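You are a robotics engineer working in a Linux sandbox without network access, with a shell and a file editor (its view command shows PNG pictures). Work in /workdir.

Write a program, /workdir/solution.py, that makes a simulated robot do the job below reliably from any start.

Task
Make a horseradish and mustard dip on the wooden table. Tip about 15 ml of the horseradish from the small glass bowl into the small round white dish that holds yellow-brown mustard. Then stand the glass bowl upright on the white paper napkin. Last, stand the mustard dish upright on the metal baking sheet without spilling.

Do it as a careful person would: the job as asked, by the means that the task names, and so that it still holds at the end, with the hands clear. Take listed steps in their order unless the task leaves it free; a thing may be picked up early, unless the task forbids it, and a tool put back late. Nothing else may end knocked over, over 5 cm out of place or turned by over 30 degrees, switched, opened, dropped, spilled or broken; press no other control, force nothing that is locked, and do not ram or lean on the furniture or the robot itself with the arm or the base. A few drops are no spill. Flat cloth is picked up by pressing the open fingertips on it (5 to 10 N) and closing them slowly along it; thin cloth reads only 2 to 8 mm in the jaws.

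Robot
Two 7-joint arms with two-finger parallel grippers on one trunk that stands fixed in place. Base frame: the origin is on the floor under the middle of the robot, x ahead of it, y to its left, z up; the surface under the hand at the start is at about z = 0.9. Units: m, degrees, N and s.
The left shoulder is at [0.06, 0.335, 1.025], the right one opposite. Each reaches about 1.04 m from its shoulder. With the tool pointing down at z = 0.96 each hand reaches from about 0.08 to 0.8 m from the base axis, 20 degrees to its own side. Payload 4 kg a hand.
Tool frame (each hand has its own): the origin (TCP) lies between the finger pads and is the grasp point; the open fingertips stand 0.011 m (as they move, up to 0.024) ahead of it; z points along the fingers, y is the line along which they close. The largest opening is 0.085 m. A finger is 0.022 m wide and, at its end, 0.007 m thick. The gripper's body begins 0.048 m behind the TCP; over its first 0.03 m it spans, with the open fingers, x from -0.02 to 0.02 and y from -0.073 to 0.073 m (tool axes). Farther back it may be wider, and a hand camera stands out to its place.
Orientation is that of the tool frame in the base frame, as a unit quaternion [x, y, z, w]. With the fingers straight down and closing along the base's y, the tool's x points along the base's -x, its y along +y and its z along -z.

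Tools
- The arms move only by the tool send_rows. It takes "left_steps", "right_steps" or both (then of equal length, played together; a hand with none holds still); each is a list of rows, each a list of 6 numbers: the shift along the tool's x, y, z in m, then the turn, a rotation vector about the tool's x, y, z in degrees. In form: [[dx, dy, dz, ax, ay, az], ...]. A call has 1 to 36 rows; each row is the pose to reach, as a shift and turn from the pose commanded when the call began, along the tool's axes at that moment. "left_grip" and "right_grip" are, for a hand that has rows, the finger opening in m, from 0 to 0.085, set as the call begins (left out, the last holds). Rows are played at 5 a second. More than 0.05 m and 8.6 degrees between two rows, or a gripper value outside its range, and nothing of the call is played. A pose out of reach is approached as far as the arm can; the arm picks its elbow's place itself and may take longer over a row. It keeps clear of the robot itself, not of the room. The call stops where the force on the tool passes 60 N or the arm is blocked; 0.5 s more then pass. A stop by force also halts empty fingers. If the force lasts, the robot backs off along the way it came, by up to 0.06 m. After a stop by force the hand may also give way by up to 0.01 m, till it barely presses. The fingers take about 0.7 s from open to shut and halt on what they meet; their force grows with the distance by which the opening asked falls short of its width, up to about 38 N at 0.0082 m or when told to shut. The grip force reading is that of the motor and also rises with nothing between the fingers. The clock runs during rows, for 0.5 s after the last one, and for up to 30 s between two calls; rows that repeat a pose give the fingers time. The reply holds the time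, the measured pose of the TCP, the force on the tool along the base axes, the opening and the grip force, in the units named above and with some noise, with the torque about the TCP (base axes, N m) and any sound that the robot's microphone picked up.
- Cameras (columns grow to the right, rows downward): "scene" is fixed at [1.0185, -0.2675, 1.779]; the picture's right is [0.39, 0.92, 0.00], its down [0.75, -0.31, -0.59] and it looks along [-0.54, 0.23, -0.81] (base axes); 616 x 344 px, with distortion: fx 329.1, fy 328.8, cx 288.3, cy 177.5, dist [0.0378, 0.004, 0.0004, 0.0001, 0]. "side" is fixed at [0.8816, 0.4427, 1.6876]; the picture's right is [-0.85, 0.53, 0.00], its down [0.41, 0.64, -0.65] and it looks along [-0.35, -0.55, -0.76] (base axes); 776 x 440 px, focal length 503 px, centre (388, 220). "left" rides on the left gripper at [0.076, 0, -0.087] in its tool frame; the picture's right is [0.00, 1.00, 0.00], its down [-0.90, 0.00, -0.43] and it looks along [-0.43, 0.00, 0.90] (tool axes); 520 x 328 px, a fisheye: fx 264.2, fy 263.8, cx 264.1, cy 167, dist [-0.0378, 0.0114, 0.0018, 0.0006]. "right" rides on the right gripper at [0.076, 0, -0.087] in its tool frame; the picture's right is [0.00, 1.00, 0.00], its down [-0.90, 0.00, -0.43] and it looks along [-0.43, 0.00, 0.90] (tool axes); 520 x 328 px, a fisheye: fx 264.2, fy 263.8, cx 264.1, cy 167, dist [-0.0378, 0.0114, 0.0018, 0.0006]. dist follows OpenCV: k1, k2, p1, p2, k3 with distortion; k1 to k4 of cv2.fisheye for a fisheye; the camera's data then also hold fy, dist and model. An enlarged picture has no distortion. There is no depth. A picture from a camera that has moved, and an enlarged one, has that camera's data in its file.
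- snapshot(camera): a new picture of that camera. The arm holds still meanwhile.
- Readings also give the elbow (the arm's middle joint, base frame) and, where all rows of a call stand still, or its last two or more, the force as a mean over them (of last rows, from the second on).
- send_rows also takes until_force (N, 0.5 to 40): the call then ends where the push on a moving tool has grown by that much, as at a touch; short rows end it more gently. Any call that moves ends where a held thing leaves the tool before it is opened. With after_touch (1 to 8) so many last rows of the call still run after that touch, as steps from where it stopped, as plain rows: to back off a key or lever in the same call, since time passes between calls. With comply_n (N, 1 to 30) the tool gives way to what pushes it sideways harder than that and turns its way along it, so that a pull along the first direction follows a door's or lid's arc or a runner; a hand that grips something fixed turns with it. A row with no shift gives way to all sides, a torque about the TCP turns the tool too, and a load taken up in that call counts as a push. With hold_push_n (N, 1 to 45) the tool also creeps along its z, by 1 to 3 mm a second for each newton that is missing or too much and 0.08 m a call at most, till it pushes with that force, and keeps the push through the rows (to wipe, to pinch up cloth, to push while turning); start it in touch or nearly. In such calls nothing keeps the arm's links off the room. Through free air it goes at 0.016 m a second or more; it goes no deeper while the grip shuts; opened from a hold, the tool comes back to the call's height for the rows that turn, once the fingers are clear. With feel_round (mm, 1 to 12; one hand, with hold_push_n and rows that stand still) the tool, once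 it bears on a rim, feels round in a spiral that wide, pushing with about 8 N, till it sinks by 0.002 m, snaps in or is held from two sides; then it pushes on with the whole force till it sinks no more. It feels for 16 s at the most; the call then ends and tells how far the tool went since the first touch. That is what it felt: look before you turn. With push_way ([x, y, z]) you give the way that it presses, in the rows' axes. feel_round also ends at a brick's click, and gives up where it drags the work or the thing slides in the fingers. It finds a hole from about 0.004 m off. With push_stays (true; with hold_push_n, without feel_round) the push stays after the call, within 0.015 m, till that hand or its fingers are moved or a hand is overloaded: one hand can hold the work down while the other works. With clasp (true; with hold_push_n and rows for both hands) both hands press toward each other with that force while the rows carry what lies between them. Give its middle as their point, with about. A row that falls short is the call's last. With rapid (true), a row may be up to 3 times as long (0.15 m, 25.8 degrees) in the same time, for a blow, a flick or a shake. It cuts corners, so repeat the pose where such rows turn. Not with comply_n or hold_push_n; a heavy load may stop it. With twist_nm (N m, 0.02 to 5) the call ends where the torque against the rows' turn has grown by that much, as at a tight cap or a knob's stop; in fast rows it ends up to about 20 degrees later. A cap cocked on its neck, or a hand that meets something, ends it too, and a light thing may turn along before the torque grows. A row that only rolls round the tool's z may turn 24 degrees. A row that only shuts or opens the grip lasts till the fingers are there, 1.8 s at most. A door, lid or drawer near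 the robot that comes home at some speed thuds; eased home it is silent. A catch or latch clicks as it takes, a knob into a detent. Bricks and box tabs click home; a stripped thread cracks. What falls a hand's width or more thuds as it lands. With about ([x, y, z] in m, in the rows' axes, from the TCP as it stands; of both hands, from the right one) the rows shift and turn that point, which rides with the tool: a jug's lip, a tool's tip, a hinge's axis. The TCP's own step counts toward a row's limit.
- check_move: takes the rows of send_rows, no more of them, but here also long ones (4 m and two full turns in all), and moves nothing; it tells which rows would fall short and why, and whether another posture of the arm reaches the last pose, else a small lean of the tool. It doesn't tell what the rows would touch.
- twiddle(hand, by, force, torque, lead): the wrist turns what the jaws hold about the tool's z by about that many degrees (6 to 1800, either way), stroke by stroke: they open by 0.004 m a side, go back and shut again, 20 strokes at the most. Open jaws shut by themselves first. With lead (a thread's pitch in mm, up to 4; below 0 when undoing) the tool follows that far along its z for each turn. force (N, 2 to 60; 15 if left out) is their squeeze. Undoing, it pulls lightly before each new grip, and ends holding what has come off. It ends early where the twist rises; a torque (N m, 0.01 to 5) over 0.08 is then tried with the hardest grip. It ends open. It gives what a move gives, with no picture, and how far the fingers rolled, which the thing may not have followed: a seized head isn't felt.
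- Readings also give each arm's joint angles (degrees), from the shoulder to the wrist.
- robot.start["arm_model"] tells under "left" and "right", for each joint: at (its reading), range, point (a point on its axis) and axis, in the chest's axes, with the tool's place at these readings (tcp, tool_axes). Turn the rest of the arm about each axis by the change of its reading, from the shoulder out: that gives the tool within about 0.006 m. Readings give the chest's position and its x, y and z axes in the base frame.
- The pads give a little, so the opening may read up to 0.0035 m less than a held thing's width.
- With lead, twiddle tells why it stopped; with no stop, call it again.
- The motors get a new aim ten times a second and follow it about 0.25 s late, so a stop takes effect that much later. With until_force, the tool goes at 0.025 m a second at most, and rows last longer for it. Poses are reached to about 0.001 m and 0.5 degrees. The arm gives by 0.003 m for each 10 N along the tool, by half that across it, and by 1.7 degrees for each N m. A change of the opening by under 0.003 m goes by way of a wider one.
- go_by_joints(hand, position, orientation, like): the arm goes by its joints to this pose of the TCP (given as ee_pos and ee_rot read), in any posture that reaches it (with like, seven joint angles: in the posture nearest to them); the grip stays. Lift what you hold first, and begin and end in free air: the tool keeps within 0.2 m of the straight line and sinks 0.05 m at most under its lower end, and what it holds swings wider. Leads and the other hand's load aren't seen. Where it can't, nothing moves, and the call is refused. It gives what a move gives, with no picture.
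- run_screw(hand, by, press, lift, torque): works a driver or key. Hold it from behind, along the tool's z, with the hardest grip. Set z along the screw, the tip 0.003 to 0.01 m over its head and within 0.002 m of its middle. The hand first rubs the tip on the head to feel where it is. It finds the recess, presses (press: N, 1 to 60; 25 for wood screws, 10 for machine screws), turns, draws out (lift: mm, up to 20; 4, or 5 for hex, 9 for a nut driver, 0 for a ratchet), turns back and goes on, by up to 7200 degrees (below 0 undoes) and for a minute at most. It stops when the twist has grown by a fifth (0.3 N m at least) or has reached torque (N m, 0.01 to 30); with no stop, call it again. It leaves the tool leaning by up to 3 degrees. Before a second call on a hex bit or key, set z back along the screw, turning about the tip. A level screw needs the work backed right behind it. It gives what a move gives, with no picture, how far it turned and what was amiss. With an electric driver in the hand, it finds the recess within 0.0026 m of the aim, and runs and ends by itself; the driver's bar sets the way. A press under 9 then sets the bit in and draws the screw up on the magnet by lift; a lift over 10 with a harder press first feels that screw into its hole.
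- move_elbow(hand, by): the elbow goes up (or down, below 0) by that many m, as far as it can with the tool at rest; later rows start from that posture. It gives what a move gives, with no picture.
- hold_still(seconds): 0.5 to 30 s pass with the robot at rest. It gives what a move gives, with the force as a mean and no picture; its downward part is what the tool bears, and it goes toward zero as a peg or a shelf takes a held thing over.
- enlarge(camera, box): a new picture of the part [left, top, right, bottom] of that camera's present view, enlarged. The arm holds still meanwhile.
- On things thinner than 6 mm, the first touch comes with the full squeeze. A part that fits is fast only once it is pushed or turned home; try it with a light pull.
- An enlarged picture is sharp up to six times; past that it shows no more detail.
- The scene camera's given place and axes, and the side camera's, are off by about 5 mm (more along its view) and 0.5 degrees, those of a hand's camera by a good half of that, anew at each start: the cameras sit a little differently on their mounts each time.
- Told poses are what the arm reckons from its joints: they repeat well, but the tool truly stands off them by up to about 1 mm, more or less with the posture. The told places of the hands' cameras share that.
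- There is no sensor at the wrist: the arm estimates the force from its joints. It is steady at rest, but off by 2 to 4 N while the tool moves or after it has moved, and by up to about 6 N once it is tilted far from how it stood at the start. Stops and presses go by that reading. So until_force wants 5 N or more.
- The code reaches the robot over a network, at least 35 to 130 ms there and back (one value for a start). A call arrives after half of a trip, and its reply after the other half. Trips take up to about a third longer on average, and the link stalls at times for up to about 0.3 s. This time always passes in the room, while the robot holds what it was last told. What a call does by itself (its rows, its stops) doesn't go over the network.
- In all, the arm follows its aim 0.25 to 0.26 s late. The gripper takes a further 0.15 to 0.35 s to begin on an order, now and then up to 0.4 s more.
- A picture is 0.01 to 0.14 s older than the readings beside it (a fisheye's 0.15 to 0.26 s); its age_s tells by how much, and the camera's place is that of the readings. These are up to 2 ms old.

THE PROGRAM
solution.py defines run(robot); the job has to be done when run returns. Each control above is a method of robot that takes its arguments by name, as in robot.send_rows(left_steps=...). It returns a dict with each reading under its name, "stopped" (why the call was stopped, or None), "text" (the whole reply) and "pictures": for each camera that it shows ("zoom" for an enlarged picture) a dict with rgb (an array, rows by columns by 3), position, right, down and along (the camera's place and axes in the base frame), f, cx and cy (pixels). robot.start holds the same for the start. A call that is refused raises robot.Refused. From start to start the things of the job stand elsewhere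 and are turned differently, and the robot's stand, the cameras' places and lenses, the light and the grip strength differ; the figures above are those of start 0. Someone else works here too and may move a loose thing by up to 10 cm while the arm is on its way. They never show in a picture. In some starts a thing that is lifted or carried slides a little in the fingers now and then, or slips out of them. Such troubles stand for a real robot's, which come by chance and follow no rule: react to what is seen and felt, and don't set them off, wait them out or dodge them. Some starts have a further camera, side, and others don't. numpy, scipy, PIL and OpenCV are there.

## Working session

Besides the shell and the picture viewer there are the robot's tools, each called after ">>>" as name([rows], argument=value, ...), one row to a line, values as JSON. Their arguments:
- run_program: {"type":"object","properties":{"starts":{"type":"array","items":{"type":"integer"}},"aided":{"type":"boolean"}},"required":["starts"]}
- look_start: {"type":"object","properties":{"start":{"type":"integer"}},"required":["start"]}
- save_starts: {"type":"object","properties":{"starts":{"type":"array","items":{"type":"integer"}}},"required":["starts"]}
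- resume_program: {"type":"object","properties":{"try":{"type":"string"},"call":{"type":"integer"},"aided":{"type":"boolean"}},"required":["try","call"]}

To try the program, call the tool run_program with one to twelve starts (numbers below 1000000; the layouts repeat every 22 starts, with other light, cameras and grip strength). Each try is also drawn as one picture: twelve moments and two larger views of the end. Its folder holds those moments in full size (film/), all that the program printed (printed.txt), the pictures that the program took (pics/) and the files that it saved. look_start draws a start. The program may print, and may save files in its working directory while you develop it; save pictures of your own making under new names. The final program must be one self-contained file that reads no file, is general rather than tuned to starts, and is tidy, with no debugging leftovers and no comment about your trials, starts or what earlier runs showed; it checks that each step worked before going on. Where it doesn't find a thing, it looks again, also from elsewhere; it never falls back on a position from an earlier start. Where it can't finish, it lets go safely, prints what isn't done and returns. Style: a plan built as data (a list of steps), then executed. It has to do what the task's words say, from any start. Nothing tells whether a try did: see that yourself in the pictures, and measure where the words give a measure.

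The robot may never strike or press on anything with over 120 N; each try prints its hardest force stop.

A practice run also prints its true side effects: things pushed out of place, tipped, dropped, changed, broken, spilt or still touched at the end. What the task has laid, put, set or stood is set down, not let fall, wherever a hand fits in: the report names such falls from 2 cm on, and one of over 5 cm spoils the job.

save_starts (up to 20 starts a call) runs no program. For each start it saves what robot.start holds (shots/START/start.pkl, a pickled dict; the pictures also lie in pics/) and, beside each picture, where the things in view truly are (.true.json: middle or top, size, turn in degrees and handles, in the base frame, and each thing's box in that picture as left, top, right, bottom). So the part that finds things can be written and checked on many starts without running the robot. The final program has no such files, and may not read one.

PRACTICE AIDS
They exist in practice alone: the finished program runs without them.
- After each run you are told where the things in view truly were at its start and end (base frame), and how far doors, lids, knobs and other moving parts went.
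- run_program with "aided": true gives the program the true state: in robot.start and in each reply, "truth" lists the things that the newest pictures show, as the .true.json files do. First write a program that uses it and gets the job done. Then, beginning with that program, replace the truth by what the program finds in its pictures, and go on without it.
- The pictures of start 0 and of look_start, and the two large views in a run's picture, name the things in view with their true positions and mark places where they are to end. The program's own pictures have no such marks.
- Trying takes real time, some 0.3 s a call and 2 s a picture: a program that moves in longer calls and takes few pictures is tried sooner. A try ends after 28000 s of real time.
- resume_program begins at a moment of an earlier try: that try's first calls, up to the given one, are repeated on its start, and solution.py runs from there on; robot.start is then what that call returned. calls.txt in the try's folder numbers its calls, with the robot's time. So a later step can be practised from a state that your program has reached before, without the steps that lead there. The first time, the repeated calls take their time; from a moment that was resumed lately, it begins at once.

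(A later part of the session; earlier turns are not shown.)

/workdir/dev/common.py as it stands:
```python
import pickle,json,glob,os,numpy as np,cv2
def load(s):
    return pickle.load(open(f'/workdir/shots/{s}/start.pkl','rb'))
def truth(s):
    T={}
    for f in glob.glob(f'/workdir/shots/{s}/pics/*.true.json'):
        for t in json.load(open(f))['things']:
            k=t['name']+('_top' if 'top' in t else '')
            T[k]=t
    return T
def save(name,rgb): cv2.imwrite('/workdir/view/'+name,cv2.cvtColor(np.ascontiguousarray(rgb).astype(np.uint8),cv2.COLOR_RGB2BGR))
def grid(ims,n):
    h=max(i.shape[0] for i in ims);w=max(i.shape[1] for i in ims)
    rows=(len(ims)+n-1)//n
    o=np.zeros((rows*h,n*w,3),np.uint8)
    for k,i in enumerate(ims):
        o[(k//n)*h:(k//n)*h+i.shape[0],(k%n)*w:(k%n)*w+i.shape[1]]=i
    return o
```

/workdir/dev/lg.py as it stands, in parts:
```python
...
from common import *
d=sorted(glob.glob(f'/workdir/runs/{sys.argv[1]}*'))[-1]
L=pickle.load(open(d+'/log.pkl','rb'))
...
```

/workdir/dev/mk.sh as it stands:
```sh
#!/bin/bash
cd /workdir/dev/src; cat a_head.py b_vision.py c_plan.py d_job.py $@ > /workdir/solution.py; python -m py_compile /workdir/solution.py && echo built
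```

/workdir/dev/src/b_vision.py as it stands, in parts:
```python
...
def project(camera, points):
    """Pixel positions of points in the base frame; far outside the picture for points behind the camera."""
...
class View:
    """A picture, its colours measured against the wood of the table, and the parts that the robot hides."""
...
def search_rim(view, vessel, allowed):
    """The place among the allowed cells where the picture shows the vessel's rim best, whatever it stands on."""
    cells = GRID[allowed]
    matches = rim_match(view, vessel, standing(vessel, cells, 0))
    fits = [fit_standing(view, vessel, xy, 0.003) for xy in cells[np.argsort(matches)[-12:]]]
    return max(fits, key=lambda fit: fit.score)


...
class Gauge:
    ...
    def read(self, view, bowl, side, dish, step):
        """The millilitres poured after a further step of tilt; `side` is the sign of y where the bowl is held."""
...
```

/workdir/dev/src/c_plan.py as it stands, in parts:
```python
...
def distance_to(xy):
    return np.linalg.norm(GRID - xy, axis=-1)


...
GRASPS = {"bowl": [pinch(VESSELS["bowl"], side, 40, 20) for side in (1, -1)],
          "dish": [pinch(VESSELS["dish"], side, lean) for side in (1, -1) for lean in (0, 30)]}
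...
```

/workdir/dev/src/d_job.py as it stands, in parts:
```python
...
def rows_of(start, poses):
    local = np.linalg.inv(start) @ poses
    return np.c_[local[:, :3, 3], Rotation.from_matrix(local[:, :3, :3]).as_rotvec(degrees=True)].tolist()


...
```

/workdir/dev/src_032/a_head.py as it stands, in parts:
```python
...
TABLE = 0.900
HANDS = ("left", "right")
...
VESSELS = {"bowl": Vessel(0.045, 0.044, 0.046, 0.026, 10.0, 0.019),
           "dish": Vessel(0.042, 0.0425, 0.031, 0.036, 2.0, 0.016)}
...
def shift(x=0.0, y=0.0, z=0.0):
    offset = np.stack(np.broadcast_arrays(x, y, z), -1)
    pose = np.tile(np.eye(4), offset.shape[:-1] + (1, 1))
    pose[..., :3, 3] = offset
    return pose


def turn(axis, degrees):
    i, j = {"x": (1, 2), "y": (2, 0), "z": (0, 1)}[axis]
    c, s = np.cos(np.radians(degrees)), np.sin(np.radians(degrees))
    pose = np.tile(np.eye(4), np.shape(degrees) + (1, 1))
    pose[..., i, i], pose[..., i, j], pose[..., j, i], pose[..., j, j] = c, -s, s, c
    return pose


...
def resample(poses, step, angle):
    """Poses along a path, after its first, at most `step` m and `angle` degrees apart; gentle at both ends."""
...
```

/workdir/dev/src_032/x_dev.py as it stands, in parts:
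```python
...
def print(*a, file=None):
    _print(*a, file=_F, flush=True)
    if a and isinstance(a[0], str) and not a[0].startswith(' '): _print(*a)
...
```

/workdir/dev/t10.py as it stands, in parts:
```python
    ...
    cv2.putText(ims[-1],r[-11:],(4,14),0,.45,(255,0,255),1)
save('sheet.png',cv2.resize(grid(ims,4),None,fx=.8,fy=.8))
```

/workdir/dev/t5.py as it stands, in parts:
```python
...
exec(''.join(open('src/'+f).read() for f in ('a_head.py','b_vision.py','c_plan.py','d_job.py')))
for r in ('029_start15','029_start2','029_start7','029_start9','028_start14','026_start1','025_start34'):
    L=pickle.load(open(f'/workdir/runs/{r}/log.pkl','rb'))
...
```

>>> run_program(starts=[200,201,202,203,204,205,206,207,208,209,210])

```text
start 200: the program ran to its end; ended at 205 s after 136 calls; force stops 0; side effects: none; picture: runs/033_start200/film.png
truly, at the start (base frame, m): small glass bowl middle [0.383, 0.275, 0.923], turned -148.0 degrees; mustard dish middle [0.374, -0.083, 0.915], turned -77.0 degrees; paper napkin middle [0.658, 0.168, 0.901], its own corners [[0.569, 0.2, 0.9], [0.65, 0.074, 0.9], [0.65, 0.074, 0.901], [0.569, 0.2, 0.901]], 54% lying open; baking sheet top [0.555, -0.279, 0.904], turned 1.0 degrees; baking sheet middle [0.555, -0.279, 0.909], turned 1.0 degrees; teaspoon middle [0.562, -0.314, 0.911], turned -89.0 degrees; spoon middle [0.667, -0.229, 0.953], turned -88.0 degrees
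truly, at the end (base frame, m): small glass bowl middle [0.652, 0.168, 0.924], turned 162.0 degrees; mustard dish middle [0.471, -0.26, 0.919], turned -36.0 degrees; paper napkin middle [0.658, 0.168, 0.901], its own corners [[0.569, 0.2, 0.9], [0.65, 0.074, 0.9], [0.65, 0.074, 0.901], [0.569, 0.2, 0.901]], 54% lying open; baking sheet top [0.558, -0.278, 0.904], turned 1.0 degrees; tongs middle [0.405, 0.805, 0.915], turned -90.0 degrees; teaspoon middle [0.565, -0.313, 0.911], turned -88.0 degrees; whisk middle [0.48, 0.8, 0.927], turned -90.0 degrees; small ramekin middle [0.645, 0.675, 0.923], turned -90.0 degrees; baking sheet middle [0.558, -0.278, 0.909], turned 1.0 degrees; fork middle [0.69, 0.595, 0.911], turned -4.0 degrees; rectangular dish middle [0.722, 0.453, 0.934], turned -90.0 degrees

start 201: the program ran to its end; ended at 204 s after 138 calls; force stops 0; side effects: none; picture: runs/033_start201/film.png
truly, at the start (base frame, m): small glass bowl middle [0.719, 0.056, 0.923], turned -123.0 degrees; mustard dish middle [0.424, 0.131, 0.915], turned 169.0 degrees; paper napkin middle [0.658, 0.268, 0.901], its own corners [[0.569, 0.3, 0.9], [0.65, 0.174, 0.9], [0.65, 0.174, 0.901], [0.569, 0.3, 0.901]], 54% lying open; baking sheet top [0.555, -0.318, 0.904], turned 1.0 degrees; baking sheet middle [0.555, -0.318, 0.909], turned 1.0 degrees; spoon middle [0.667, -0.269, 0.952], turned -88.0 degrees; teaspoon middle [0.562, -0.353, 0.911], turned -89.0 degrees
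truly, at the end (base frame, m): small glass bowl middle [0.656, 0.268, 0.924], turned -85.0 degrees; mustard dish middle [0.466, -0.331, 0.919], turned 177.0 degrees; paper napkin middle [0.658, 0.268, 0.901], its own corners [[0.569, 0.3, 0.9], [0.65, 0.174, 0.9], [0.65, 0.174, 0.901], [0.569, 0.3, 0.901]], 54% lying open; baking sheet top [0.557, -0.317, 0.904], turned 1.0 degrees; teaspoon middle [0.565, -0.352, 0.911], turned -88.0 degrees; baking sheet middle [0.557, -0.317, 0.909], turned 1.0 degrees; rectangular dish middle [0.723, 0.552, 0.934], turned -90.0 degrees

start 202: the program ran to its end; ended at 219 s after 156 calls; force stops 0; side effects: none; picture: runs/033_start202/film.png
truly, at the start (base frame, m): small glass bowl middle [0.373, 0.072, 0.923], turned 94.0 degrees; mustard dish middle [0.715, 0.097, 0.915], turned -17.0 degrees; paper napkin middle [0.658, 0.268, 0.901], its own corners [[0.569, 0.3, 0.9], [0.65, 0.174, 0.9], [0.65, 0.174, 0.901], [0.569, 0.3, 0.901]], 54% lying open; baking sheet top [0.555, -0.163, 0.904], turned 1.0 degrees; baking sheet middle [0.555, -0.163, 0.909], turned 1.0 degrees; teaspoon middle [0.562, -0.198, 0.911], turned -89.0 degrees; spoon middle [0.667, -0.114, 0.952], turned -88.0 degrees
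truly, at the end (base frame, m): small glass bowl middle [0.664, 0.267, 0.924], turned 140.0 degrees; mustard dish middle [0.465, -0.13, 0.919], turned 53.0 degrees; paper napkin middle [0.658, 0.268, 0.901], its own corners [[0.569, 0.3, 0.9], [0.651, 0.174, 0.9], [0.651, 0.174, 0.901], [0.569, 0.3, 0.901]], 54% lying open; baking sheet top [0.556, -0.163, 0.904], turned 1.0 degrees; rectangular dish middle [0.723, 0.552, 0.934], turned -90.0 degrees
stand the glass bowl on the napkin: the bowl has slid in the fingers

start 203: the program ran to its end; ended at 241 s after 163 calls; force stops 0; side effects: none; picture: runs/033_start203/film.png
truly, at the start (base frame, m): small glass bowl middle [0.453, 0.092, 0.923], turned 161.0 degrees; mustard dish middle [0.609, 0.086, 0.915], turned -68.0 degrees; paper napkin middle [0.658, 0.268, 0.901], its own corners [[0.569, 0.3, 0.9], [0.65, 0.174, 0.9], [0.65, 0.174, 0.901], [0.569, 0.3, 0.901]], 54% lying open; baking sheet top [0.555, -0.282, 0.904], turned 1.0 degrees; baking sheet middle [0.555, -0.282, 0.909], turned 1.0 degrees; teaspoon middle [0.562, -0.317, 0.911], turned -89.0 degrees; spoon middle [0.667, -0.233, 0.952], turned -88.0 degrees
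truly, at the end (base frame, m): small glass bowl middle [0.656, 0.266, 0.924], turned 136.0 degrees; mustard dish middle [0.465, -0.28, 0.919], turned -55.0 degrees; paper napkin middle [0.658, 0.268, 0.901], its own corners [[0.569, 0.3, 0.9], [0.65, 0.174, 0.9], [0.65, 0.174, 0.901], [0.569, 0.3, 0.901]], 54% lying open; baking sheet top [0.556, -0.282, 0.904], turned 1.0 degrees; teaspoon middle [0.563, -0.317, 0.911], turned -89.0 degrees; baking sheet middle [0.556, -0.282, 0.909], turned 1.0 degrees; rectangular dish middle [0.723, 0.552, 0.934], turned -90.0 degrees
stand the glass bowl on the napkin: the left arm didn't get through: it fell short
stand the glass bowl on the napkin: the bowl slipped out of the fingers

start 204: the program ran to its end; ended at 194 s after 131 calls; force stops 0; side effects: none; picture: runs/033_start204/film.png
truly, at the start (base frame, m): small glass bowl middle [0.336, -0.013, 0.923], turned -50.0 degrees; mustard dish middle [0.442, 0.181, 0.915], turned 115.0 degrees; paper napkin middle [0.608, 0.218, 0.901], its own corners [[0.519, 0.25, 0.9], [0.6, 0.124, 0.9], [0.6, 0.124, 0.901], [0.519, 0.25, 0.901]], 54% lying open; baking sheet top [0.505, -0.292, 0.904], turned 1.0 degrees; baking sheet middle [0.505, -0.292, 0.909], turned 1.0 degrees; spoon middle [0.617, -0.244, 0.951], turned -88.0 degrees; teaspoon middle [0.512, -0.327, 0.911], turned -89.0 degrees
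truly, at the end (base frame, m): small glass bowl middle [0.613, 0.215, 0.924], turned 2.0 degrees; mustard dish middle [0.415, -0.266, 0.919], turned 79.0 degrees; paper napkin middle [0.608, 0.218, 0.901], its own corners [[0.519, 0.25, 0.9], [0.6, 0.124, 0.9], [0.6, 0.124, 0.901], [0.519, 0.25, 0.901]], 54% lying open; baking sheet top [0.508, -0.291, 0.904], turned 1.0 degrees; teaspoon middle [0.515, -0.326, 0.911], turned -88.0 degrees; baking sheet middle [0.508, -0.291, 0.909], turned 1.0 degrees; small ramekin middle [0.595, 0.725, 0.923], turned -90.0 degrees; rectangular dish middle [0.673, 0.502, 0.934], turned -90.0 degrees; tongs middle [0.355, 0.855, 0.915], turned -90.0 degrees; fork middle [0.64, 0.645, 0.911], turned -4.0 degrees; whisk middle [0.43, 0.85, 0.927], turned -90.0 degrees; lid middle [0.625, 0.83, 1.021], turned -80.0 degrees; spoon middle [0.636, -0.24, 0.953], turned -88.0 degrees

start 205: the program ran to its end; ended at 180 s after 119 calls; force stops 0; side effects: none; picture: runs/033_start205/film.png
truly, at the start (base frame, m): small glass bowl middle [0.425, 0.336, 0.923], turned -105.0 degrees; mustard dish middle [0.482, 0.005, 0.915], turned 12.0 degrees; paper napkin middle [0.658, 0.218, 0.901], its own corners [[0.569, 0.25, 0.9], [0.65, 0.124, 0.9], [0.65, 0.124, 0.901], [0.569, 0.25, 0.901]], 54% lying open; baking sheet top [0.555, -0.208, 0.904], turned 1.0 degrees; baking sheet middle [0.555, -0.208, 0.909], turned 1.0 degrees; teaspoon middle [0.562, -0.243, 0.911], turned -89.0 degrees; spoon middle [0.667, -0.159, 0.951], turned -88.0 degrees
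truly, at the end (base frame, m): small glass bowl middle [0.658, 0.212, 0.924], turned -141.0 degrees; mustard dish middle [0.461, -0.176, 0.919], turned 23.0 degrees; paper napkin middle [0.658, 0.218, 0.901], its own corners [[0.569, 0.25, 0.9], [0.65, 0.124, 0.9], [0.65, 0.124, 0.901], [0.569, 0.25, 0.901]], 54% lying open; baking sheet top [0.556, -0.208, 0.904], turned 1.0 degrees; tongs middle [0.405, 0.855, 0.915], turned -90.0 degrees; teaspoon middle [0.563, -0.243, 0.911], turned -89.0 degrees; small ramekin middle [0.645, 0.725, 0.923], turned -90.0 degrees; whisk middle [0.48, 0.85, 0.927], turned -90.0 degrees; rectangular dish middle [0.723, 0.502, 0.934], turned -90.0 degrees

start 206: the program ran to its end; ended at 224 s after 141 calls; force stops 0; side effects: none; picture: runs/033_start206/film.png
truly, at the start (base frame, m): small glass bowl middle [0.462, -0.074, 0.923], turned -96.0 degrees; mustard dish middle [0.659, 0.063, 0.915], turned -29.0 degrees; paper napkin middle [0.708, 0.218, 0.901], its own corners [[0.619, 0.25, 0.9], [0.7, 0.124, 0.9], [0.7, 0.124, 0.901], [0.619, 0.25, 0.901]], 54% lying open; baking sheet top [0.605, -0.276, 0.904], turned 1.0 degrees; baking sheet middle [0.605, -0.276, 0.909], turned 1.0 degrees
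truly, at the end (base frame, m): small glass bowl middle [0.703, 0.205, 0.924], turned -87.0 degrees; mustard dish middle [0.512, -0.252, 0.919], turned -14.0 degrees; paper napkin middle [0.708, 0.218, 0.901], its own corners [[0.619, 0.25, 0.9], [0.7, 0.124, 0.9], [0.7, 0.124, 0.901], [0.619, 0.25, 0.901]], 54% lying open; baking sheet top [0.606, -0.276, 0.904], turned 1.0 degrees; teaspoon middle [0.613, -0.311, 0.911], turned -89.0 degrees; tongs middle [0.455, 0.855, 0.915], turned -90.0 degrees; baking sheet middle [0.606, -0.276, 0.909], turned 1.0 degrees
tip about 15 ml of horseradish into the mustard dish: the bowl has slid in the fingers

start 207: the program ran to its end; ended at 188 s after 119 calls; force stops 0; side effects: none; picture: runs/033_start207/film.png
truly, at the start (base frame, m): small glass bowl middle [0.533, 0.273, 0.923], turned 81.0 degrees; mustard dish middle [0.629, 0.053, 0.915], turned 11.0 degrees; paper napkin middle [0.708, 0.218, 0.901], its own corners [[0.619, 0.25, 0.9], [0.7, 0.124, 0.9], [0.7, 0.124, 0.901], [0.619, 0.25, 0.901]], 54% lying open; baking sheet top [0.52, -0.177, 0.904], turned 1.0 degrees; baking sheet middle [0.52, -0.177, 0.909], turned 1.0 degrees; teaspoon middle [0.526, -0.212, 0.911], turned -89.0 degrees; spoon middle [0.628, -0.127, 0.953], turned -88.0 degrees
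truly, at the end (base frame, m): small glass bowl middle [0.709, 0.216, 0.924], turned 46.0 degrees; mustard dish middle [0.427, -0.143, 0.919], turned 54.0 degrees; paper napkin middle [0.708, 0.218, 0.901], its own corners [[0.619, 0.25, 0.9], [0.7, 0.124, 0.9], [0.7, 0.124, 0.901], [0.619, 0.25, 0.901]], 54% lying open; baking sheet top [0.523, -0.174, 0.904], turned 2.0 degrees; tongs middle [0.455, 0.855, 0.915], turned -90.0 degrees; teaspoon middle [0.532, -0.209, 0.911], turned -88.0 degrees

start 208: the program ran to its end; ended at 214 s after 131 calls; force stops 0; side effects: none; picture: runs/033_start208/film.png
truly, at the start (base frame, m): small glass bowl middle [0.528, 0.147, 0.923], turned -134.0 degrees; mustard dish middle [0.403, 0.072, 0.915], turned 173.0 degrees; paper napkin middle [0.708, 0.218, 0.901], its own corners [[0.619, 0.25, 0.9], [0.7, 0.124, 0.9], [0.7, 0.124, 0.901], [0.619, 0.25, 0.901]], 54% lying open; baking sheet top [0.531, -0.178, 0.904], turned 1.0 degrees; baking sheet middle [0.531, -0.178, 0.909], turned 1.0 degrees; teaspoon middle [0.537, -0.213, 0.911], turned -89.0 degrees; spoon middle [0.638, -0.129, 0.953], turned -88.0 degrees
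truly, at the end (base frame, m): small glass bowl middle [0.717, 0.217, 0.924], turned -144.0 degrees; mustard dish middle [0.453, -0.207, 0.919], turned -153.0 degrees; paper napkin middle [0.708, 0.218, 0.901], its own corners [[0.619, 0.25, 0.9], [0.7, 0.124, 0.9], [0.7, 0.124, 0.901], [0.619, 0.25, 0.901]], 54% lying open; baking sheet top [0.534, -0.177, 0.904], turned 1.0 degrees; tongs middle [0.455, 0.855, 0.915], turned -90.0 degrees; teaspoon middle [0.542, -0.211, 0.911], turned -88.0 degrees

start 209: the program ran to its end; ended at 208 s after 139 calls; force stops 0; side effects: none; picture: runs/033_start209/film.png
truly, at the start (base frame, m): small glass bowl middle [0.524, 0.427, 0.923], turned -147.0 degrees; mustard dish middle [0.552, 0.27, 0.915], turned 106.0 degrees; paper napkin middle [0.708, 0.218, 0.901], its own corners [[0.619, 0.25, 0.9], [0.7, 0.124, 0.9], [0.7, 0.124, 0.901], [0.619, 0.25, 0.901]], 54% lying open; baking sheet top [0.54, -0.178, 0.904], turned 1.0 degrees; baking sheet middle [0.54, -0.178, 0.909], turned 1.0 degrees; spoon middle [0.648, -0.131, 0.949], turned -88.0 degrees; teaspoon middle [0.547, -0.213, 0.911], turned -89.0 degrees; rectangular dish middle [0.773, 0.502, 0.934], turned -90.0 degrees
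truly, at the end (base frame, m): small glass bowl middle [0.713, 0.213, 0.924], turned -151.0 degrees; mustard dish middle [0.45, -0.156, 0.919], turned 64.0 degrees; paper napkin middle [0.708, 0.218, 0.901], its own corners [[0.619, 0.25, 0.9], [0.7, 0.124, 0.9], [0.7, 0.124, 0.901], [0.619, 0.25, 0.901]], 54% lying open; baking sheet top [0.544, -0.176, 0.904], turned 1.0 degrees; tongs middle [0.455, 0.855, 0.915], turned -90.0 degrees; teaspoon middle [0.552, -0.211, 0.911], turned -88.0 degrees

start 210: the program ran to its end; ended at 200 s after 112 calls; force stops 0; side effects: none; picture: runs/033_start210/film.png
truly, at the start (base frame, m): small glass bowl middle [0.577, -0.1, 0.923], turned 168.0 degrees; mustard dish middle [0.764, -0.013, 0.915], turned 172.0 degrees; paper napkin middle [0.708, 0.168, 0.901], its own corners [[0.619, 0.2, 0.9], [0.7, 0.074, 0.9], [0.7, 0.074, 0.901], [0.619, 0.2, 0.901]], 54% lying open; baking sheet top [0.605, -0.332, 0.904], turned 1.0 degrees; baking sheet middle [0.605, -0.332, 0.909], turned 1.0 degrees; teaspoon middle [0.612, -0.367, 0.911], turned -89.0 degrees; spoon middle [0.717, -0.283, 0.953], turned -88.0 degrees
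truly, at the end (base frame, m): small glass bowl middle [0.71, 0.158, 0.924], turned 137.0 degrees; mustard dish middle [0.562, -0.276, 0.919], turned 148.0 degrees; paper napkin middle [0.708, 0.168, 0.901], its own corners [[0.619, 0.2, 0.9], [0.7, 0.074, 0.9], [0.7, 0.074, 0.901], [0.619, 0.2, 0.901]], 54% lying open; baking sheet top [0.608, -0.331, 0.904], turned 1.0 degrees; tongs middle [0.455, 0.805, 0.915], turned -90.0 degrees; teaspoon middle [0.616, -0.366, 0.911], turned -88.0 degrees; baking sheet middle [0.608, -0.331, 0.909], turned 1.0 degrees; whisk middle [0.53, 0.8, 0.927], turned -90.0 degrees; small ramekin middle [0.695, 0.675, 0.923], turned -90.0 degrees
```

```bash
cd /workdir; ls runs/033_start203 runs/033_start203/pics | head -30; cat runs/033_start203/pics/$(ls runs/033_start203/pics | grep json | sed -n 20p); sed -n '85,135p' runs/033_start203/calls.txt | tr '\n' ';'; cat dev/gl.py
```

```text
runs/033_start203:
calls.txt
film
film.png
pics
printed.txt
solution.py

runs/033_start203/pics:
000_left.json
000_left.png
000_right.json
000_right.png
000_scene.json
000_scene.png
000_side.json
000_side.png
004_scene.json
004_scene.png
005_side.json
005_side.png
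009_left.json
009_left.png
011_left.json
011_left.png
016_left.json
016_left.png
019_left.json
019_left.png
022_left.json
{"position": [0.6035, -0.0424, 1.0192], "right": [-0.8943, 0.3031, -0.3292], "down": [-0.1859, 0.4176, 0.8894], "along": [0.407, 0.8567, -0.3171], "f": 264.2, "cx": 264.1, "cy": 167.0, "fy": 263.8, "dist": [-0.0378, 0.0114, 0.0018, 0.0006], "model": "fisheye", "age_s": 0.184}85 118.4 s hold_still;86 118.5 s snapshot;87 122.2 s send_rows;88 124.8 s hold_still;89 124.9 s snapshot;90 130.2 s send_rows;91 132.0 s send_rows;92 134.6 s send_rows;93 135.8 s send_rows;94 137.8 s send_rows;95 139.8 s send_rows;96 143.1 s send_rows;97 145.3 s go_by_joints;98 147.3 s send_rows;99 147.4 s snapshot;100 149.4 s send_rows;101 149.5 s snapshot;102 150.9 s send_rows;103 153.3 s send_rows;104 154.7 s send_rows;105 154.8 s snapshot;106 157.1 s send_rows;107 157.2 s snapshot;108 158.2 s send_rows;109 159.4 s send_rows;110 161.2 s send_rows;111 162.6 s send_rows;112 162.7 s snapshot;113 165.5 s send_rows;114 165.6 s snapshot;115 167.9 s send_rows;116 168.0 s snapshot;117 170.1 s send_rows;118 172.5 s send_rows;119 173.7 s send_rows;120 173.8 s snapshot;121 176.0 s send_rows;122 176.1 s snapshot;123 176.3 s check_move;124 178.6 s send_rows;125 178.7 s snapshot;126 179.5 s snapshot;127 179.6 s snapshot;128 182.8 s send_rows;129 186.4 s send_rows;130 187.6 s send_rows;131 189.4 s send_rows;132 190.8 s send_rows;133 190.8 s snapshot;134 191.2 s snapshot;135 192.1 s snapshot;import sys
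from common import *
exec(''.join(open(f'/workdir/dev/src/{n}.py').read() for n in ('a_head','b_vision','c_plan')))
np.set_printoptions(linewidth=220,suppress=True,precision=2)
def pose(st,h):
    p=shift(*st[h+'_ee_pos']); p[:3,:3]=Rotation.from_quat(st[h+'_ee_rot']).as_matrix(); return p
def runs(pats):
    for d in pats:
        for dd in sorted(glob.glob(f'/workdir/runs/{d}') or glob.glob(f'/workdir/runs/{d}*')):
            if os.path.exists(dd+'/log.pkl'): yield dd,pickle.load(open(dd+'/log.pkl','rb'))
def held(l):
    h=l.get('after',l['hold']); return pose(l['read'],h[1])@np.linalg.inv(h[2])
def pours(L): return [l for l in L if l['hold'] and l['cam']==l['hold'][1] and ('dose' in l['who'] or 'right_up' in l['who'] or ('pour' in l['who'][:3] and held(l)[2,2]<.5))]
def rect(l,img,n=1.0,z=0.0):
    x,y=np.mgrid[-50:50:n,-50:50:n]/1000; s=np.sign(l['hold'][2][1,3])
    return cv2.remap(img,project(l['pic'],apply(held(l),np.dstack([x,y*s,0*x+z]))),None,cv2.INTER_LINEAR)
```

View /workdir/runs/033_start203/film.png

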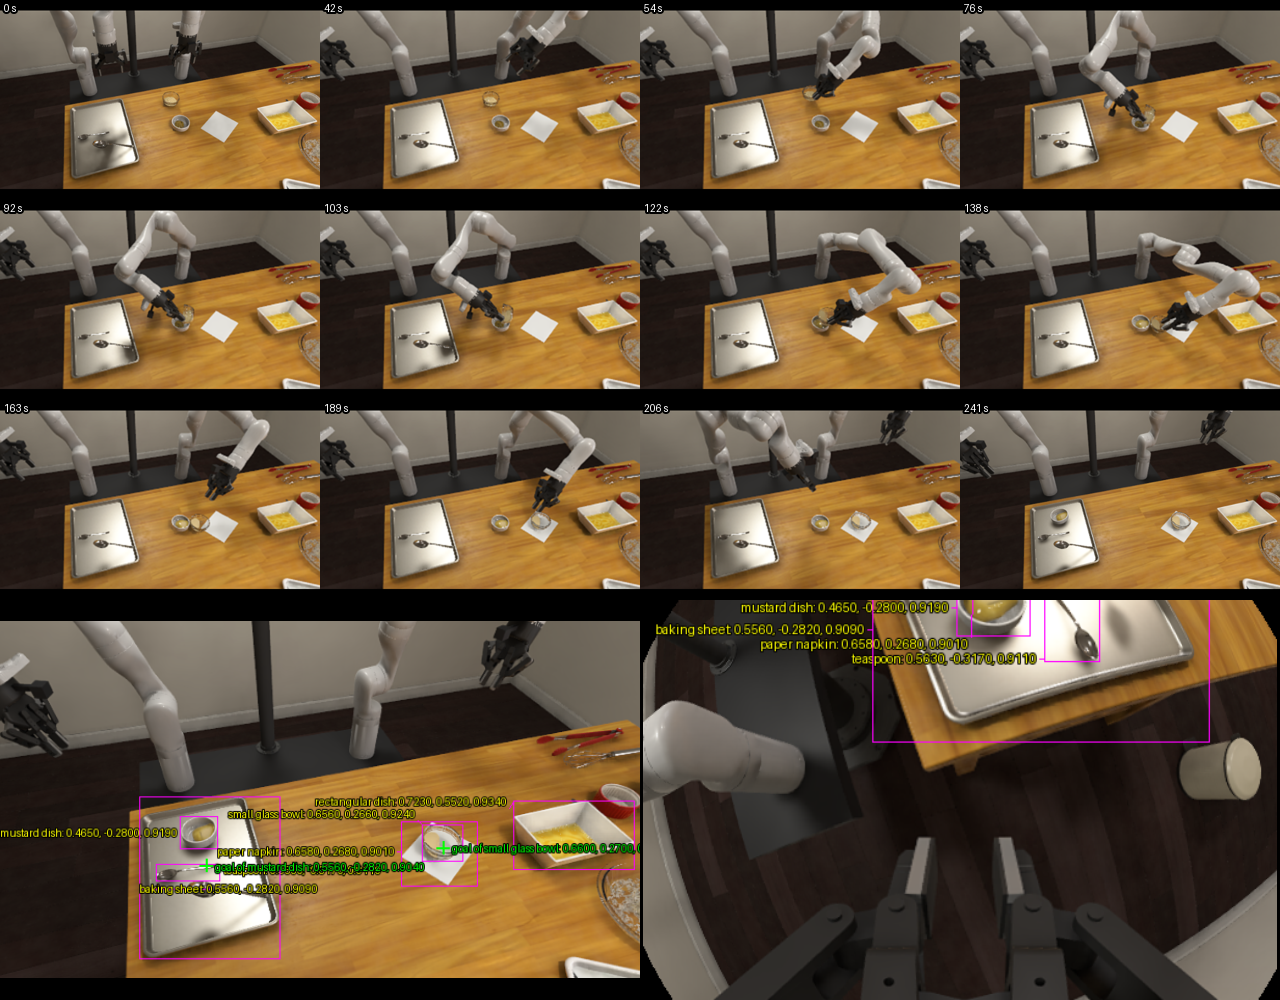

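```bash
cd /workdir/dev; cat > fin.py <<'E'
# fin.py RUNPREFIX: rectified dish before / after the pour and bowl at the end, from the program's own pictures
from gl import *
import json
def cams(d):
    out=[]
    for f in sorted(glob.glob(d+'/pics/*.json')):
        if f.endswith('true.json') or not any(h in f[-11:] for h in HANDS): continue
        c={k:(np.array(v) if isinstance(v,list) else v) for k,v in json.load(open(f)).items()}; c['file']=f[:-5]+'.png'; out.append(c)
    return out
def load(c): c['rgb']=cv2.imread(c['file'])[...,::-1].copy(); return c
def top(c,xy,z,half=50,n=.6):
    x,y=np.mgrid[-half:half:n,-half:half:n]/1000
    return cv2.remap(c['rgb'],project(c,np.dstack([x+xy[0],y+xy[1],0*x+TABLE+z])),None,cv2.INTER_LINEAR)
def aim(c,z=.93): return (c['position']+c['along']*(z-c['position'][2])/c['along'][2])[:2]
ims=[]
for d in sorted(glob.glob(f'/workdir/runs/{sys.argv[1]}*')):
    C=cams(d); e=load(C[-1]); v=View(e); f=search_rim(v,VESSELS['dish'],distance_to(aim(e))<.1)
    b=None
    for c in C[::-1][1:]:
        if c['position'][2]>1.2 and b is None: b=0; continue
        if b==0 and c['position'][2]<1.2: b=load(c); break
    g=search_rim(View(b),VESSELS['bowl'],distance_to(aim(b))<.1)
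    im=np.vstack([top(e,f.xy,.022),top(b,g.xy,.03,55,.66)]).copy(); cv2.putText(im,d[-3:],(4,14),0,.5,(255,0,255),1); ims.append(im)
save('sheet.png',grid(ims,6))
E
python fin.py 033
```

```text
(no output)
```

View /workdir/view/sheet.png

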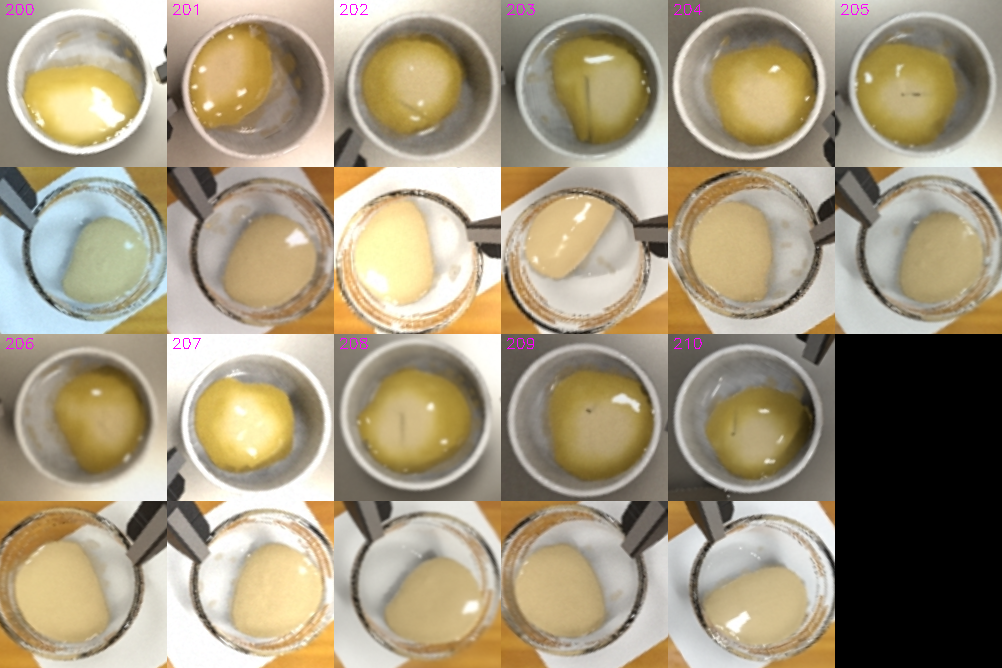

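```bash
cd /workdir/dev; cat > fin2.py <<'E'
exec(open('fin.py').read().split('ims=[]')[0])
ims=[]
for d,ml in (('028_start12',18),('028_start16',15),('028_start1',15),('028_start13',14),('028_start14',15),('028_start4',14)):
    b=load(cams('/workdir/runs/'+d)[-1]); g=search_rim(View(b),VESSELS['bowl'],distance_to(aim(b))<.1)
    im=cv2.resize(top(b,g.xy,.03,55,.66),(200,200)).copy(); cv2.putText(im,f'{ml} ml out',(4,14),0,.5,(255,0,255),1); ims.append(im)
A=grid(ims,6); ims=[]
C=[c for c in cams('/workdir/runs/033_start203') if 56<=int(c['file'].split('/')[-1][:3])<=107]
for c in C[-18:]:
    im=cv2.resize(load(c)['rgb'][30:280,110:410],(200,167)).copy(); cv2.putText(im,c['file'].split('/')[-1][:3],(4,14),0,.5,(255,0,255),1); ims.append(im)
save('sheet.png',np.vstack([A,grid(ims,6)]))
E
python fin2.py; sed -n '56,90p' /workdir/runs/033_start203/calls.txt | tr '\n' ';'
```

```text
56 90.7 s snapshot;57 92.0 s send_rows;58 92.1 s snapshot;59 93.4 s send_rows;60 93.5 s snapshot;61 94.8 s send_rows;62 94.8 s snapshot;63 96.1 s send_rows;64 96.2 s snapshot;65 97.5 s send_rows;66 97.6 s snapshot;67 98.9 s send_rows;68 99.1 s snapshot;69 100.4 s send_rows;70 100.5 s snapshot;71 101.8 s send_rows;72 101.9 s snapshot;73 103.2 s send_rows;74 103.2 s snapshot;75 104.5 s send_rows;76 104.6 s snapshot;77 105.9 s send_rows;78 106.0 s snapshot;79 107.2 s send_rows;80 107.3 s snapshot;81 109.4 s send_rows;82 112.0 s hold_still;83 112.1 s snapshot;84 115.8 s send_rows;85 118.4 s hold_still;86 118.5 s snapshot;87 122.2 s send_rows;88 124.8 s hold_still;89 124.9 s snapshot;90 130.2 s send_rows;
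```

View /workdir/view/sheet.png

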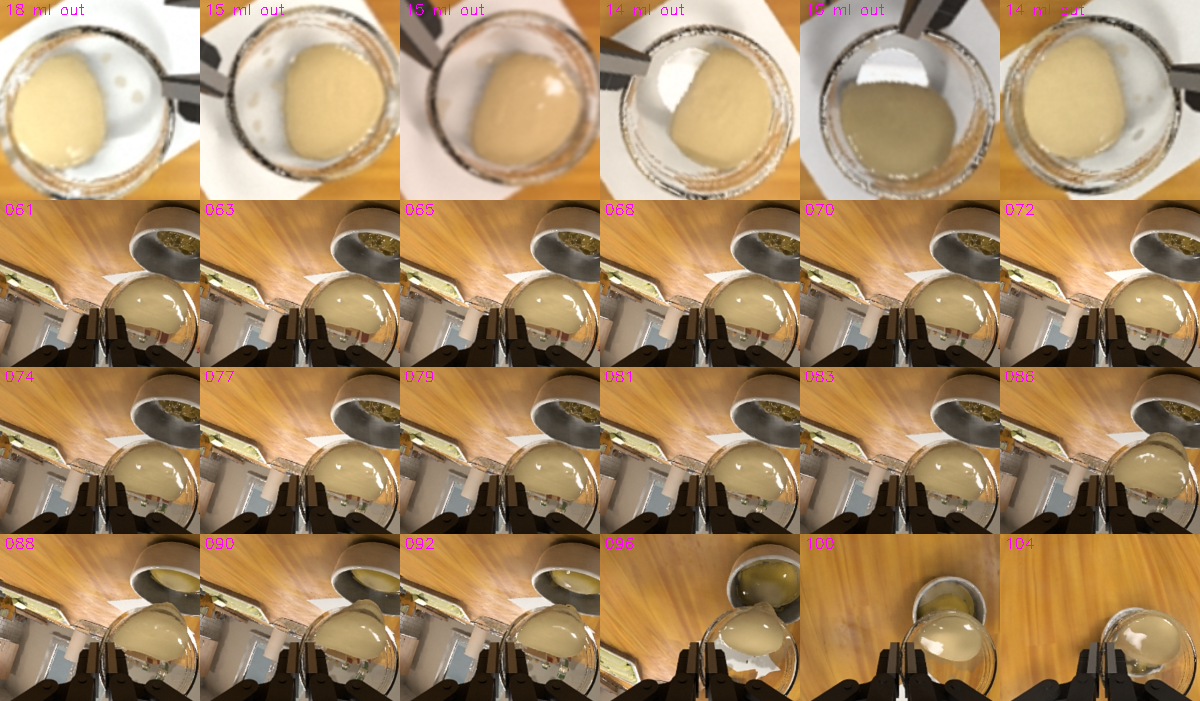

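```bash
cd /workdir/dev; cat > src/x_empty.py <<'E'

# empties the held bowl beside the dish
def run(robot):
    r = robot.start
    hand = min(HANDS, key=lambda h: r[h + '_width'])
    def tool():
        p = shift(*r[hand + '_ee_pos']); p[:3, :3] = Rotation.from_quat(r[hand + '_ee_rot']).as_matrix(); return p
    g = min(GRASPS['bowl'], key=lambda g: abs((tool() @ np.linalg.inv(g))[2, 1]))
    B = tool() @ np.linalg.inv(g); best = []
    for a in range(-60, 61, 30):
        for yaw in (0, -30, 30, -60, 60):
            P = shift(*(turn('z', a)[:3, :3] @ [0, .13, .05] + B[:3, 3])) @ turn('z', yaw) @ shift(*-B[:3, 3]) @ B
            path = np.array([shift(z=.05) @ B, P] + [P @ turn('y', -t) for t in (25, 50, 75)]) @ g
            if 'fall short' not in robot.check_move(**{hand + '_steps': rows_of(tool(), path)})['text']: best = path; break
        if len(best): break
    if not len(best): print('no way'); return
    for part in np.array_split(resample(np.r_[[tool()], best], .02, 3), 3):
        r = robot.send_rows(**{hand + '_steps': rows_of(tool(), part)})
    r = robot.hold_still(seconds=20)
    print('tilt', round(np.degrees(np.arccos((tool() @ np.linalg.inv(g))[2, 2]))), 'width', r[hand + '_width'])
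E
cd ..; dev/mk.sh x_empty.py; for d in runs/033_*; do echo $d first hold: $(grep -m1 hold_still $d/calls.txt) '|' $(grep -m1 -A2 check_move $d/calls.txt | tr '\n' ' '); done; sed -n 15,26p runs/033_start205/calls.txt | tr '\n' ';'
```

```text
built
runs/033_start200 first hold: 90 120.4 s hold_still | 16 53.4 s check_move 17 58.4 s send_rows 18 58.5 s snapshot
runs/033_start201 first hold: 88 115.8 s hold_still | 16 57.8 s check_move 17 62.0 s send_rows 18 62.0 s snapshot
runs/033_start202 first hold: 90 112.8 s hold_still | 16 51.8 s check_move 17 55.9 s send_rows 18 56.0 s snapshot
runs/033_start203 first hold: 82 112.0 s hold_still | 16 54.7 s check_move 17 58.5 s send_rows 18 58.5 s snapshot
runs/033_start204 first hold: 82 107.9 s hold_still | 16 51.4 s check_move 17 56.9 s send_rows 18 57.0 s snapshot
runs/033_start205 first hold: 70 103.8 s hold_still | 16 55.3 s check_move 17 60.6 s send_rows 18 60.7 s snapshot
runs/033_start206 first hold: 88 140.6 s hold_still | 16 51.4 s check_move 17 55.8 s send_rows 18 55.8 s snapshot
runs/033_start207 first hold: 68 102.7 s hold_still | 16 53.6 s check_move 17 57.6 s send_rows 18 57.7 s snapshot
runs/033_start208 first hold: 84 116.9 s hold_still | 16 58.8 s check_move 17 61.8 s send_rows 18 61.9 s snapshot
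runs/033_start209 first hold: 88 120.5 s hold_still | 16 64.3 s check_move 17 67.1 s send_rows 18 67.1 s snapshot
runs/033_start210 first hold: 65 104.8 s hold_still | 16 54.7 s check_move 17 54.9 s check_move 18 55.0 s check_move
15 54.4 s snapshot;16 55.3 s check_move;17 60.6 s send_rows;18 60.7 s snapshot;19 65.5 s send_rows;20 65.6 s snapshot;21 67.7 s send_rows;22 67.7 s snapshot;23 69.8 s send_rows;24 69.8 s snapshot;25 71.7 s send_rows;26 71.7 s snapshot;
```

>>> resume_program(try="033_start205", call=20)

```text
start 205: the program ran to its end; ended at 95 s after 5 calls; force stops 0; side effects: horseradish bowl tipped; spilled 37 ml or g; horseradish bowl is still touched; something was spilt; picture: runs/034_start205/film.png
truly, at the start (base frame, m): small glass bowl middle [0.425, 0.336, 0.923], turned -105.0 degrees; mustard dish middle [0.482, 0.005, 0.915], turned 12.0 degrees; paper napkin middle [0.658, 0.218, 0.901], its own corners [[0.569, 0.25, 0.9], [0.65, 0.124, 0.9], [0.65, 0.124, 0.901], [0.569, 0.25, 0.901]], 54% lying open; baking sheet top [0.555, -0.208, 0.904], turned 1.0 degrees; baking sheet middle [0.555, -0.208, 0.909], turned 1.0 degrees; teaspoon middle [0.562, -0.243, 0.911], turned -89.0 degrees; spoon middle [0.667, -0.159, 0.951], turned -88.0 degrees
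truly, at the end (base frame, m): small glass bowl middle [0.613, 0.054, 1.055], turned 176.0 degrees; mustard dish middle [0.482, 0.005, 0.915], turned 12.0 degrees; paper napkin middle [0.658, 0.218, 0.901], its own corners [[0.569, 0.25, 0.9], [0.65, 0.124, 0.9], [0.65, 0.124, 0.901], [0.569, 0.25, 0.901]], 54% lying open; baking sheet top [0.556, -0.208, 0.904], turned 1.0 degrees; spoon middle [0.671, -0.157, 0.955], turned -88.0 degrees; baking sheet middle [0.556, -0.208, 0.909], turned 1.0 degrees; teaspoon middle [0.562, -0.243, 0.911], turned -89.0 degrees; tongs middle [0.405, 0.855, 0.915], turned -90.0 degrees; mayonnaise ramekin middle [0.965, -0.097, 0.928], turned -90.0 degrees; rectangular dish middle [0.723, 0.502, 0.934], turned -90.0 degrees; small ramekin middle [0.645, 0.725, 0.923], turned -90.0 degrees; whisk middle [0.48, 0.85, 0.927], turned -90.0 degrees
tilt 147 width 0.006
```

>>> resume_program(try="033_start205", call=70)

```text
start 205: the program ran to its end; ended at 133 s after 5 calls; force stops 0; side effects: horseradish bowl tipped; spilled 25 ml or g; horseradish bowl is still touched; something was spilt; picture: runs/035_start205/film.png
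truly, at the start (base frame, m): small glass bowl middle [0.425, 0.336, 0.923], turned -105.0 degrees; mustard dish middle [0.482, 0.005, 0.915], turned 12.0 degrees; paper napkin middle [0.658, 0.218, 0.901], its own corners [[0.569, 0.25, 0.9], [0.65, 0.124, 0.9], [0.65, 0.124, 0.901], [0.569, 0.25, 0.901]], 54% lying open; baking sheet top [0.555, -0.208, 0.904], turned 1.0 degrees; baking sheet middle [0.555, -0.208, 0.909], turned 1.0 degrees; teaspoon middle [0.562, -0.243, 0.911], turned -89.0 degrees; spoon middle [0.667, -0.159, 0.951], turned -88.0 degrees
truly, at the end (base frame, m): small glass bowl middle [0.617, 0.052, 1.056], turned 175.0 degrees; mustard dish middle [0.482, 0.005, 0.915], turned 12.0 degrees; paper napkin middle [0.658, 0.218, 0.901], its own corners [[0.569, 0.25, 0.9], [0.65, 0.124, 0.9], [0.65, 0.124, 0.901], [0.569, 0.25, 0.901]], 54% lying open; baking sheet top [0.556, -0.208, 0.904], turned 1.0 degrees; spoon middle [0.671, -0.157, 0.955], turned -88.0 degrees; baking sheet middle [0.556, -0.208, 0.909], turned 1.0 degrees; teaspoon middle [0.562, -0.243, 0.911], turned -89.0 degrees; tongs middle [0.405, 0.855, 0.915], turned -90.0 degrees; mayonnaise ramekin middle [0.965, -0.097, 0.928], turned -90.0 degrees; rectangular dish middle [0.723, 0.502, 0.934], turned -90.0 degrees; small ramekin middle [0.645, 0.725, 0.923], turned -90.0 degrees; whisk middle [0.48, 0.85, 0.927], turned -90.0 degrees
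tilt 147 width 0.006
```

>>> resume_program(try="033_start203", call=82)

```text
start 203: the program ran to its end; ended at 142 s after 5 calls; force stops 0; side effects: horseradish bowl tipped; spilled 22 ml or g; horseradish bowl is still touched; something was spilt; picture: runs/036_start203/film.png
truly, at the start (base frame, m): small glass bowl middle [0.453, 0.092, 0.923], turned 161.0 degrees; mustard dish middle [0.609, 0.086, 0.915], turned -68.0 degrees; paper napkin middle [0.658, 0.268, 0.901], its own corners [[0.569, 0.3, 0.9], [0.65, 0.174, 0.9], [0.65, 0.174, 0.901], [0.569, 0.3, 0.901]], 54% lying open; baking sheet top [0.555, -0.282, 0.904], turned 1.0 degrees; baking sheet middle [0.555, -0.282, 0.909], turned 1.0 degrees; teaspoon middle [0.562, -0.317, 0.911], turned -89.0 degrees; spoon middle [0.667, -0.233, 0.952], turned -88.0 degrees
truly, at the end (base frame, m): small glass bowl middle [0.737, 0.183, 1.064], turned 157.0 degrees; mustard dish middle [0.609, 0.086, 0.915], turned -68.0 degrees; paper napkin middle [0.658, 0.268, 0.901], its own corners [[0.569, 0.3, 0.9], [0.65, 0.174, 0.9], [0.65, 0.174, 0.901], [0.569, 0.3, 0.901]], 54% lying open; baking sheet top [0.556, -0.282, 0.904], turned 1.0 degrees; teaspoon middle [0.562, -0.317, 0.911], turned -89.0 degrees; mayonnaise ramekin middle [0.965, -0.171, 0.928], turned -90.0 degrees; spoon middle [0.671, -0.231, 0.955], turned -88.0 degrees; baking sheet middle [0.556, -0.282, 0.909], turned 1.0 degrees; zucchini stick middle [1.069, 0.36, 0.919], turned -110.0 degrees; rectangular dish middle [0.723, 0.552, 0.934], turned -90.0 degrees; zucchini stick middle [1.084, 0.403, 0.921], turned -106.0 degrees
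tilt 147 width 0.0046
```

```bash
cd /workdir; for d in runs/028_*; do echo $d $(grep -m1 hold_still $d/calls.txt); done
```

```text
runs/028_start1 86 102.5 s hold_still
runs/028_start12 86 104.3 s hold_still
runs/028_start13 62 94.8 s hold_still
runs/028_start14 102 141.1 s hold_still
runs/028_start16 106 119.8 s hold_still
runs/028_start4 68 94.0 s hold_still
```

>>> resume_program(try="033_start203", call=20)

```text
start 203: the program ran to its end; ended at 93 s after 5 calls; force stops 0; side effects: horseradish bowl tipped; spilled 37 ml or g; horseradish bowl is still touched; something was spilt; picture: runs/037_start203/film.png
truly, at the start (base frame, m): small glass bowl middle [0.453, 0.092, 0.923], turned 161.0 degrees; mustard dish middle [0.609, 0.086, 0.915], turned -68.0 degrees; paper napkin middle [0.658, 0.268, 0.901], its own corners [[0.569, 0.3, 0.9], [0.65, 0.174, 0.9], [0.65, 0.174, 0.901], [0.569, 0.3, 0.901]], 54% lying open; baking sheet top [0.555, -0.282, 0.904], turned 1.0 degrees; baking sheet middle [0.555, -0.282, 0.909], turned 1.0 degrees; teaspoon middle [0.562, -0.317, 0.911], turned -89.0 degrees; spoon middle [0.667, -0.233, 0.952], turned -88.0 degrees
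truly, at the end (base frame, m): small glass bowl middle [0.726, 0.183, 1.063], turned 158.0 degrees; mustard dish middle [0.609, 0.086, 0.915], turned -68.0 degrees; paper napkin middle [0.658, 0.268, 0.901], its own corners [[0.569, 0.3, 0.9], [0.65, 0.174, 0.9], [0.65, 0.174, 0.901], [0.569, 0.3, 0.901]], 54% lying open; baking sheet top [0.556, -0.282, 0.904], turned 1.0 degrees; teaspoon middle [0.562, -0.317, 0.911], turned -89.0 degrees; mayonnaise ramekin middle [0.965, -0.171, 0.928], turned -90.0 degrees; spoon middle [0.671, -0.231, 0.955], turned -88.0 degrees; baking sheet middle [0.556, -0.282, 0.909], turned 1.0 degrees; zucchini stick middle [1.069, 0.36, 0.919], turned -110.0 degrees; rectangular dish middle [0.723, 0.552, 0.934], turned -90.0 degrees
tilt 147 width 0.0046
```

>>> resume_program(try="033_start200", call=90)

```text
start 200: the program ran to its end; ended at 150 s after 5 calls; force stops 0; side effects: horseradish bowl tipped; spilled 27 ml or g; horseradish bowl is still touched; something was spilt; picture: runs/038_start200/film.png
truly, at the start (base frame, m): small glass bowl middle [0.383, 0.275, 0.923], turned -148.0 degrees; mustard dish middle [0.374, -0.083, 0.915], turned -77.0 degrees; paper napkin middle [0.658, 0.168, 0.901], its own corners [[0.569, 0.2, 0.9], [0.65, 0.074, 0.9], [0.65, 0.074, 0.901], [0.569, 0.2, 0.901]], 54% lying open; baking sheet top [0.555, -0.279, 0.904], turned 1.0 degrees; baking sheet middle [0.555, -0.279, 0.909], turned 1.0 degrees; teaspoon middle [0.562, -0.314, 0.911], turned -89.0 degrees; spoon middle [0.667, -0.229, 0.953], turned -88.0 degrees
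truly, at the end (base frame, m): small glass bowl middle [0.504, -0.046, 1.059], turned -151.0 degrees; mustard dish middle [0.374, -0.083, 0.915], turned -77.0 degrees; paper napkin middle [0.658, 0.168, 0.901], its own corners [[0.569, 0.2, 0.9], [0.65, 0.074, 0.9], [0.65, 0.074, 0.901], [0.569, 0.2, 0.901]], 54% lying open; baking sheet top [0.556, -0.279, 0.904], turned 1.0 degrees; spoon middle [0.671, -0.228, 0.955], turned -88.0 degrees; baking sheet middle [0.556, -0.279, 0.909], turned 1.0 degrees; teaspoon middle [0.562, -0.314, 0.911], turned -89.0 degrees; tongs middle [0.405, 0.805, 0.915], turned -90.0 degrees; whisk middle [0.48, 0.8, 0.927], turned -90.0 degrees; small ramekin middle [0.645, 0.675, 0.923], turned -90.0 degrees; lid middle [0.675, 0.78, 1.021], turned -80.0 degrees; fork middle [0.69, 0.595, 0.911], turned -4.0 degrees; rectangular dish middle [0.722, 0.453, 0.934], turned -90.0 degrees
tilt 147 width 0.006
```

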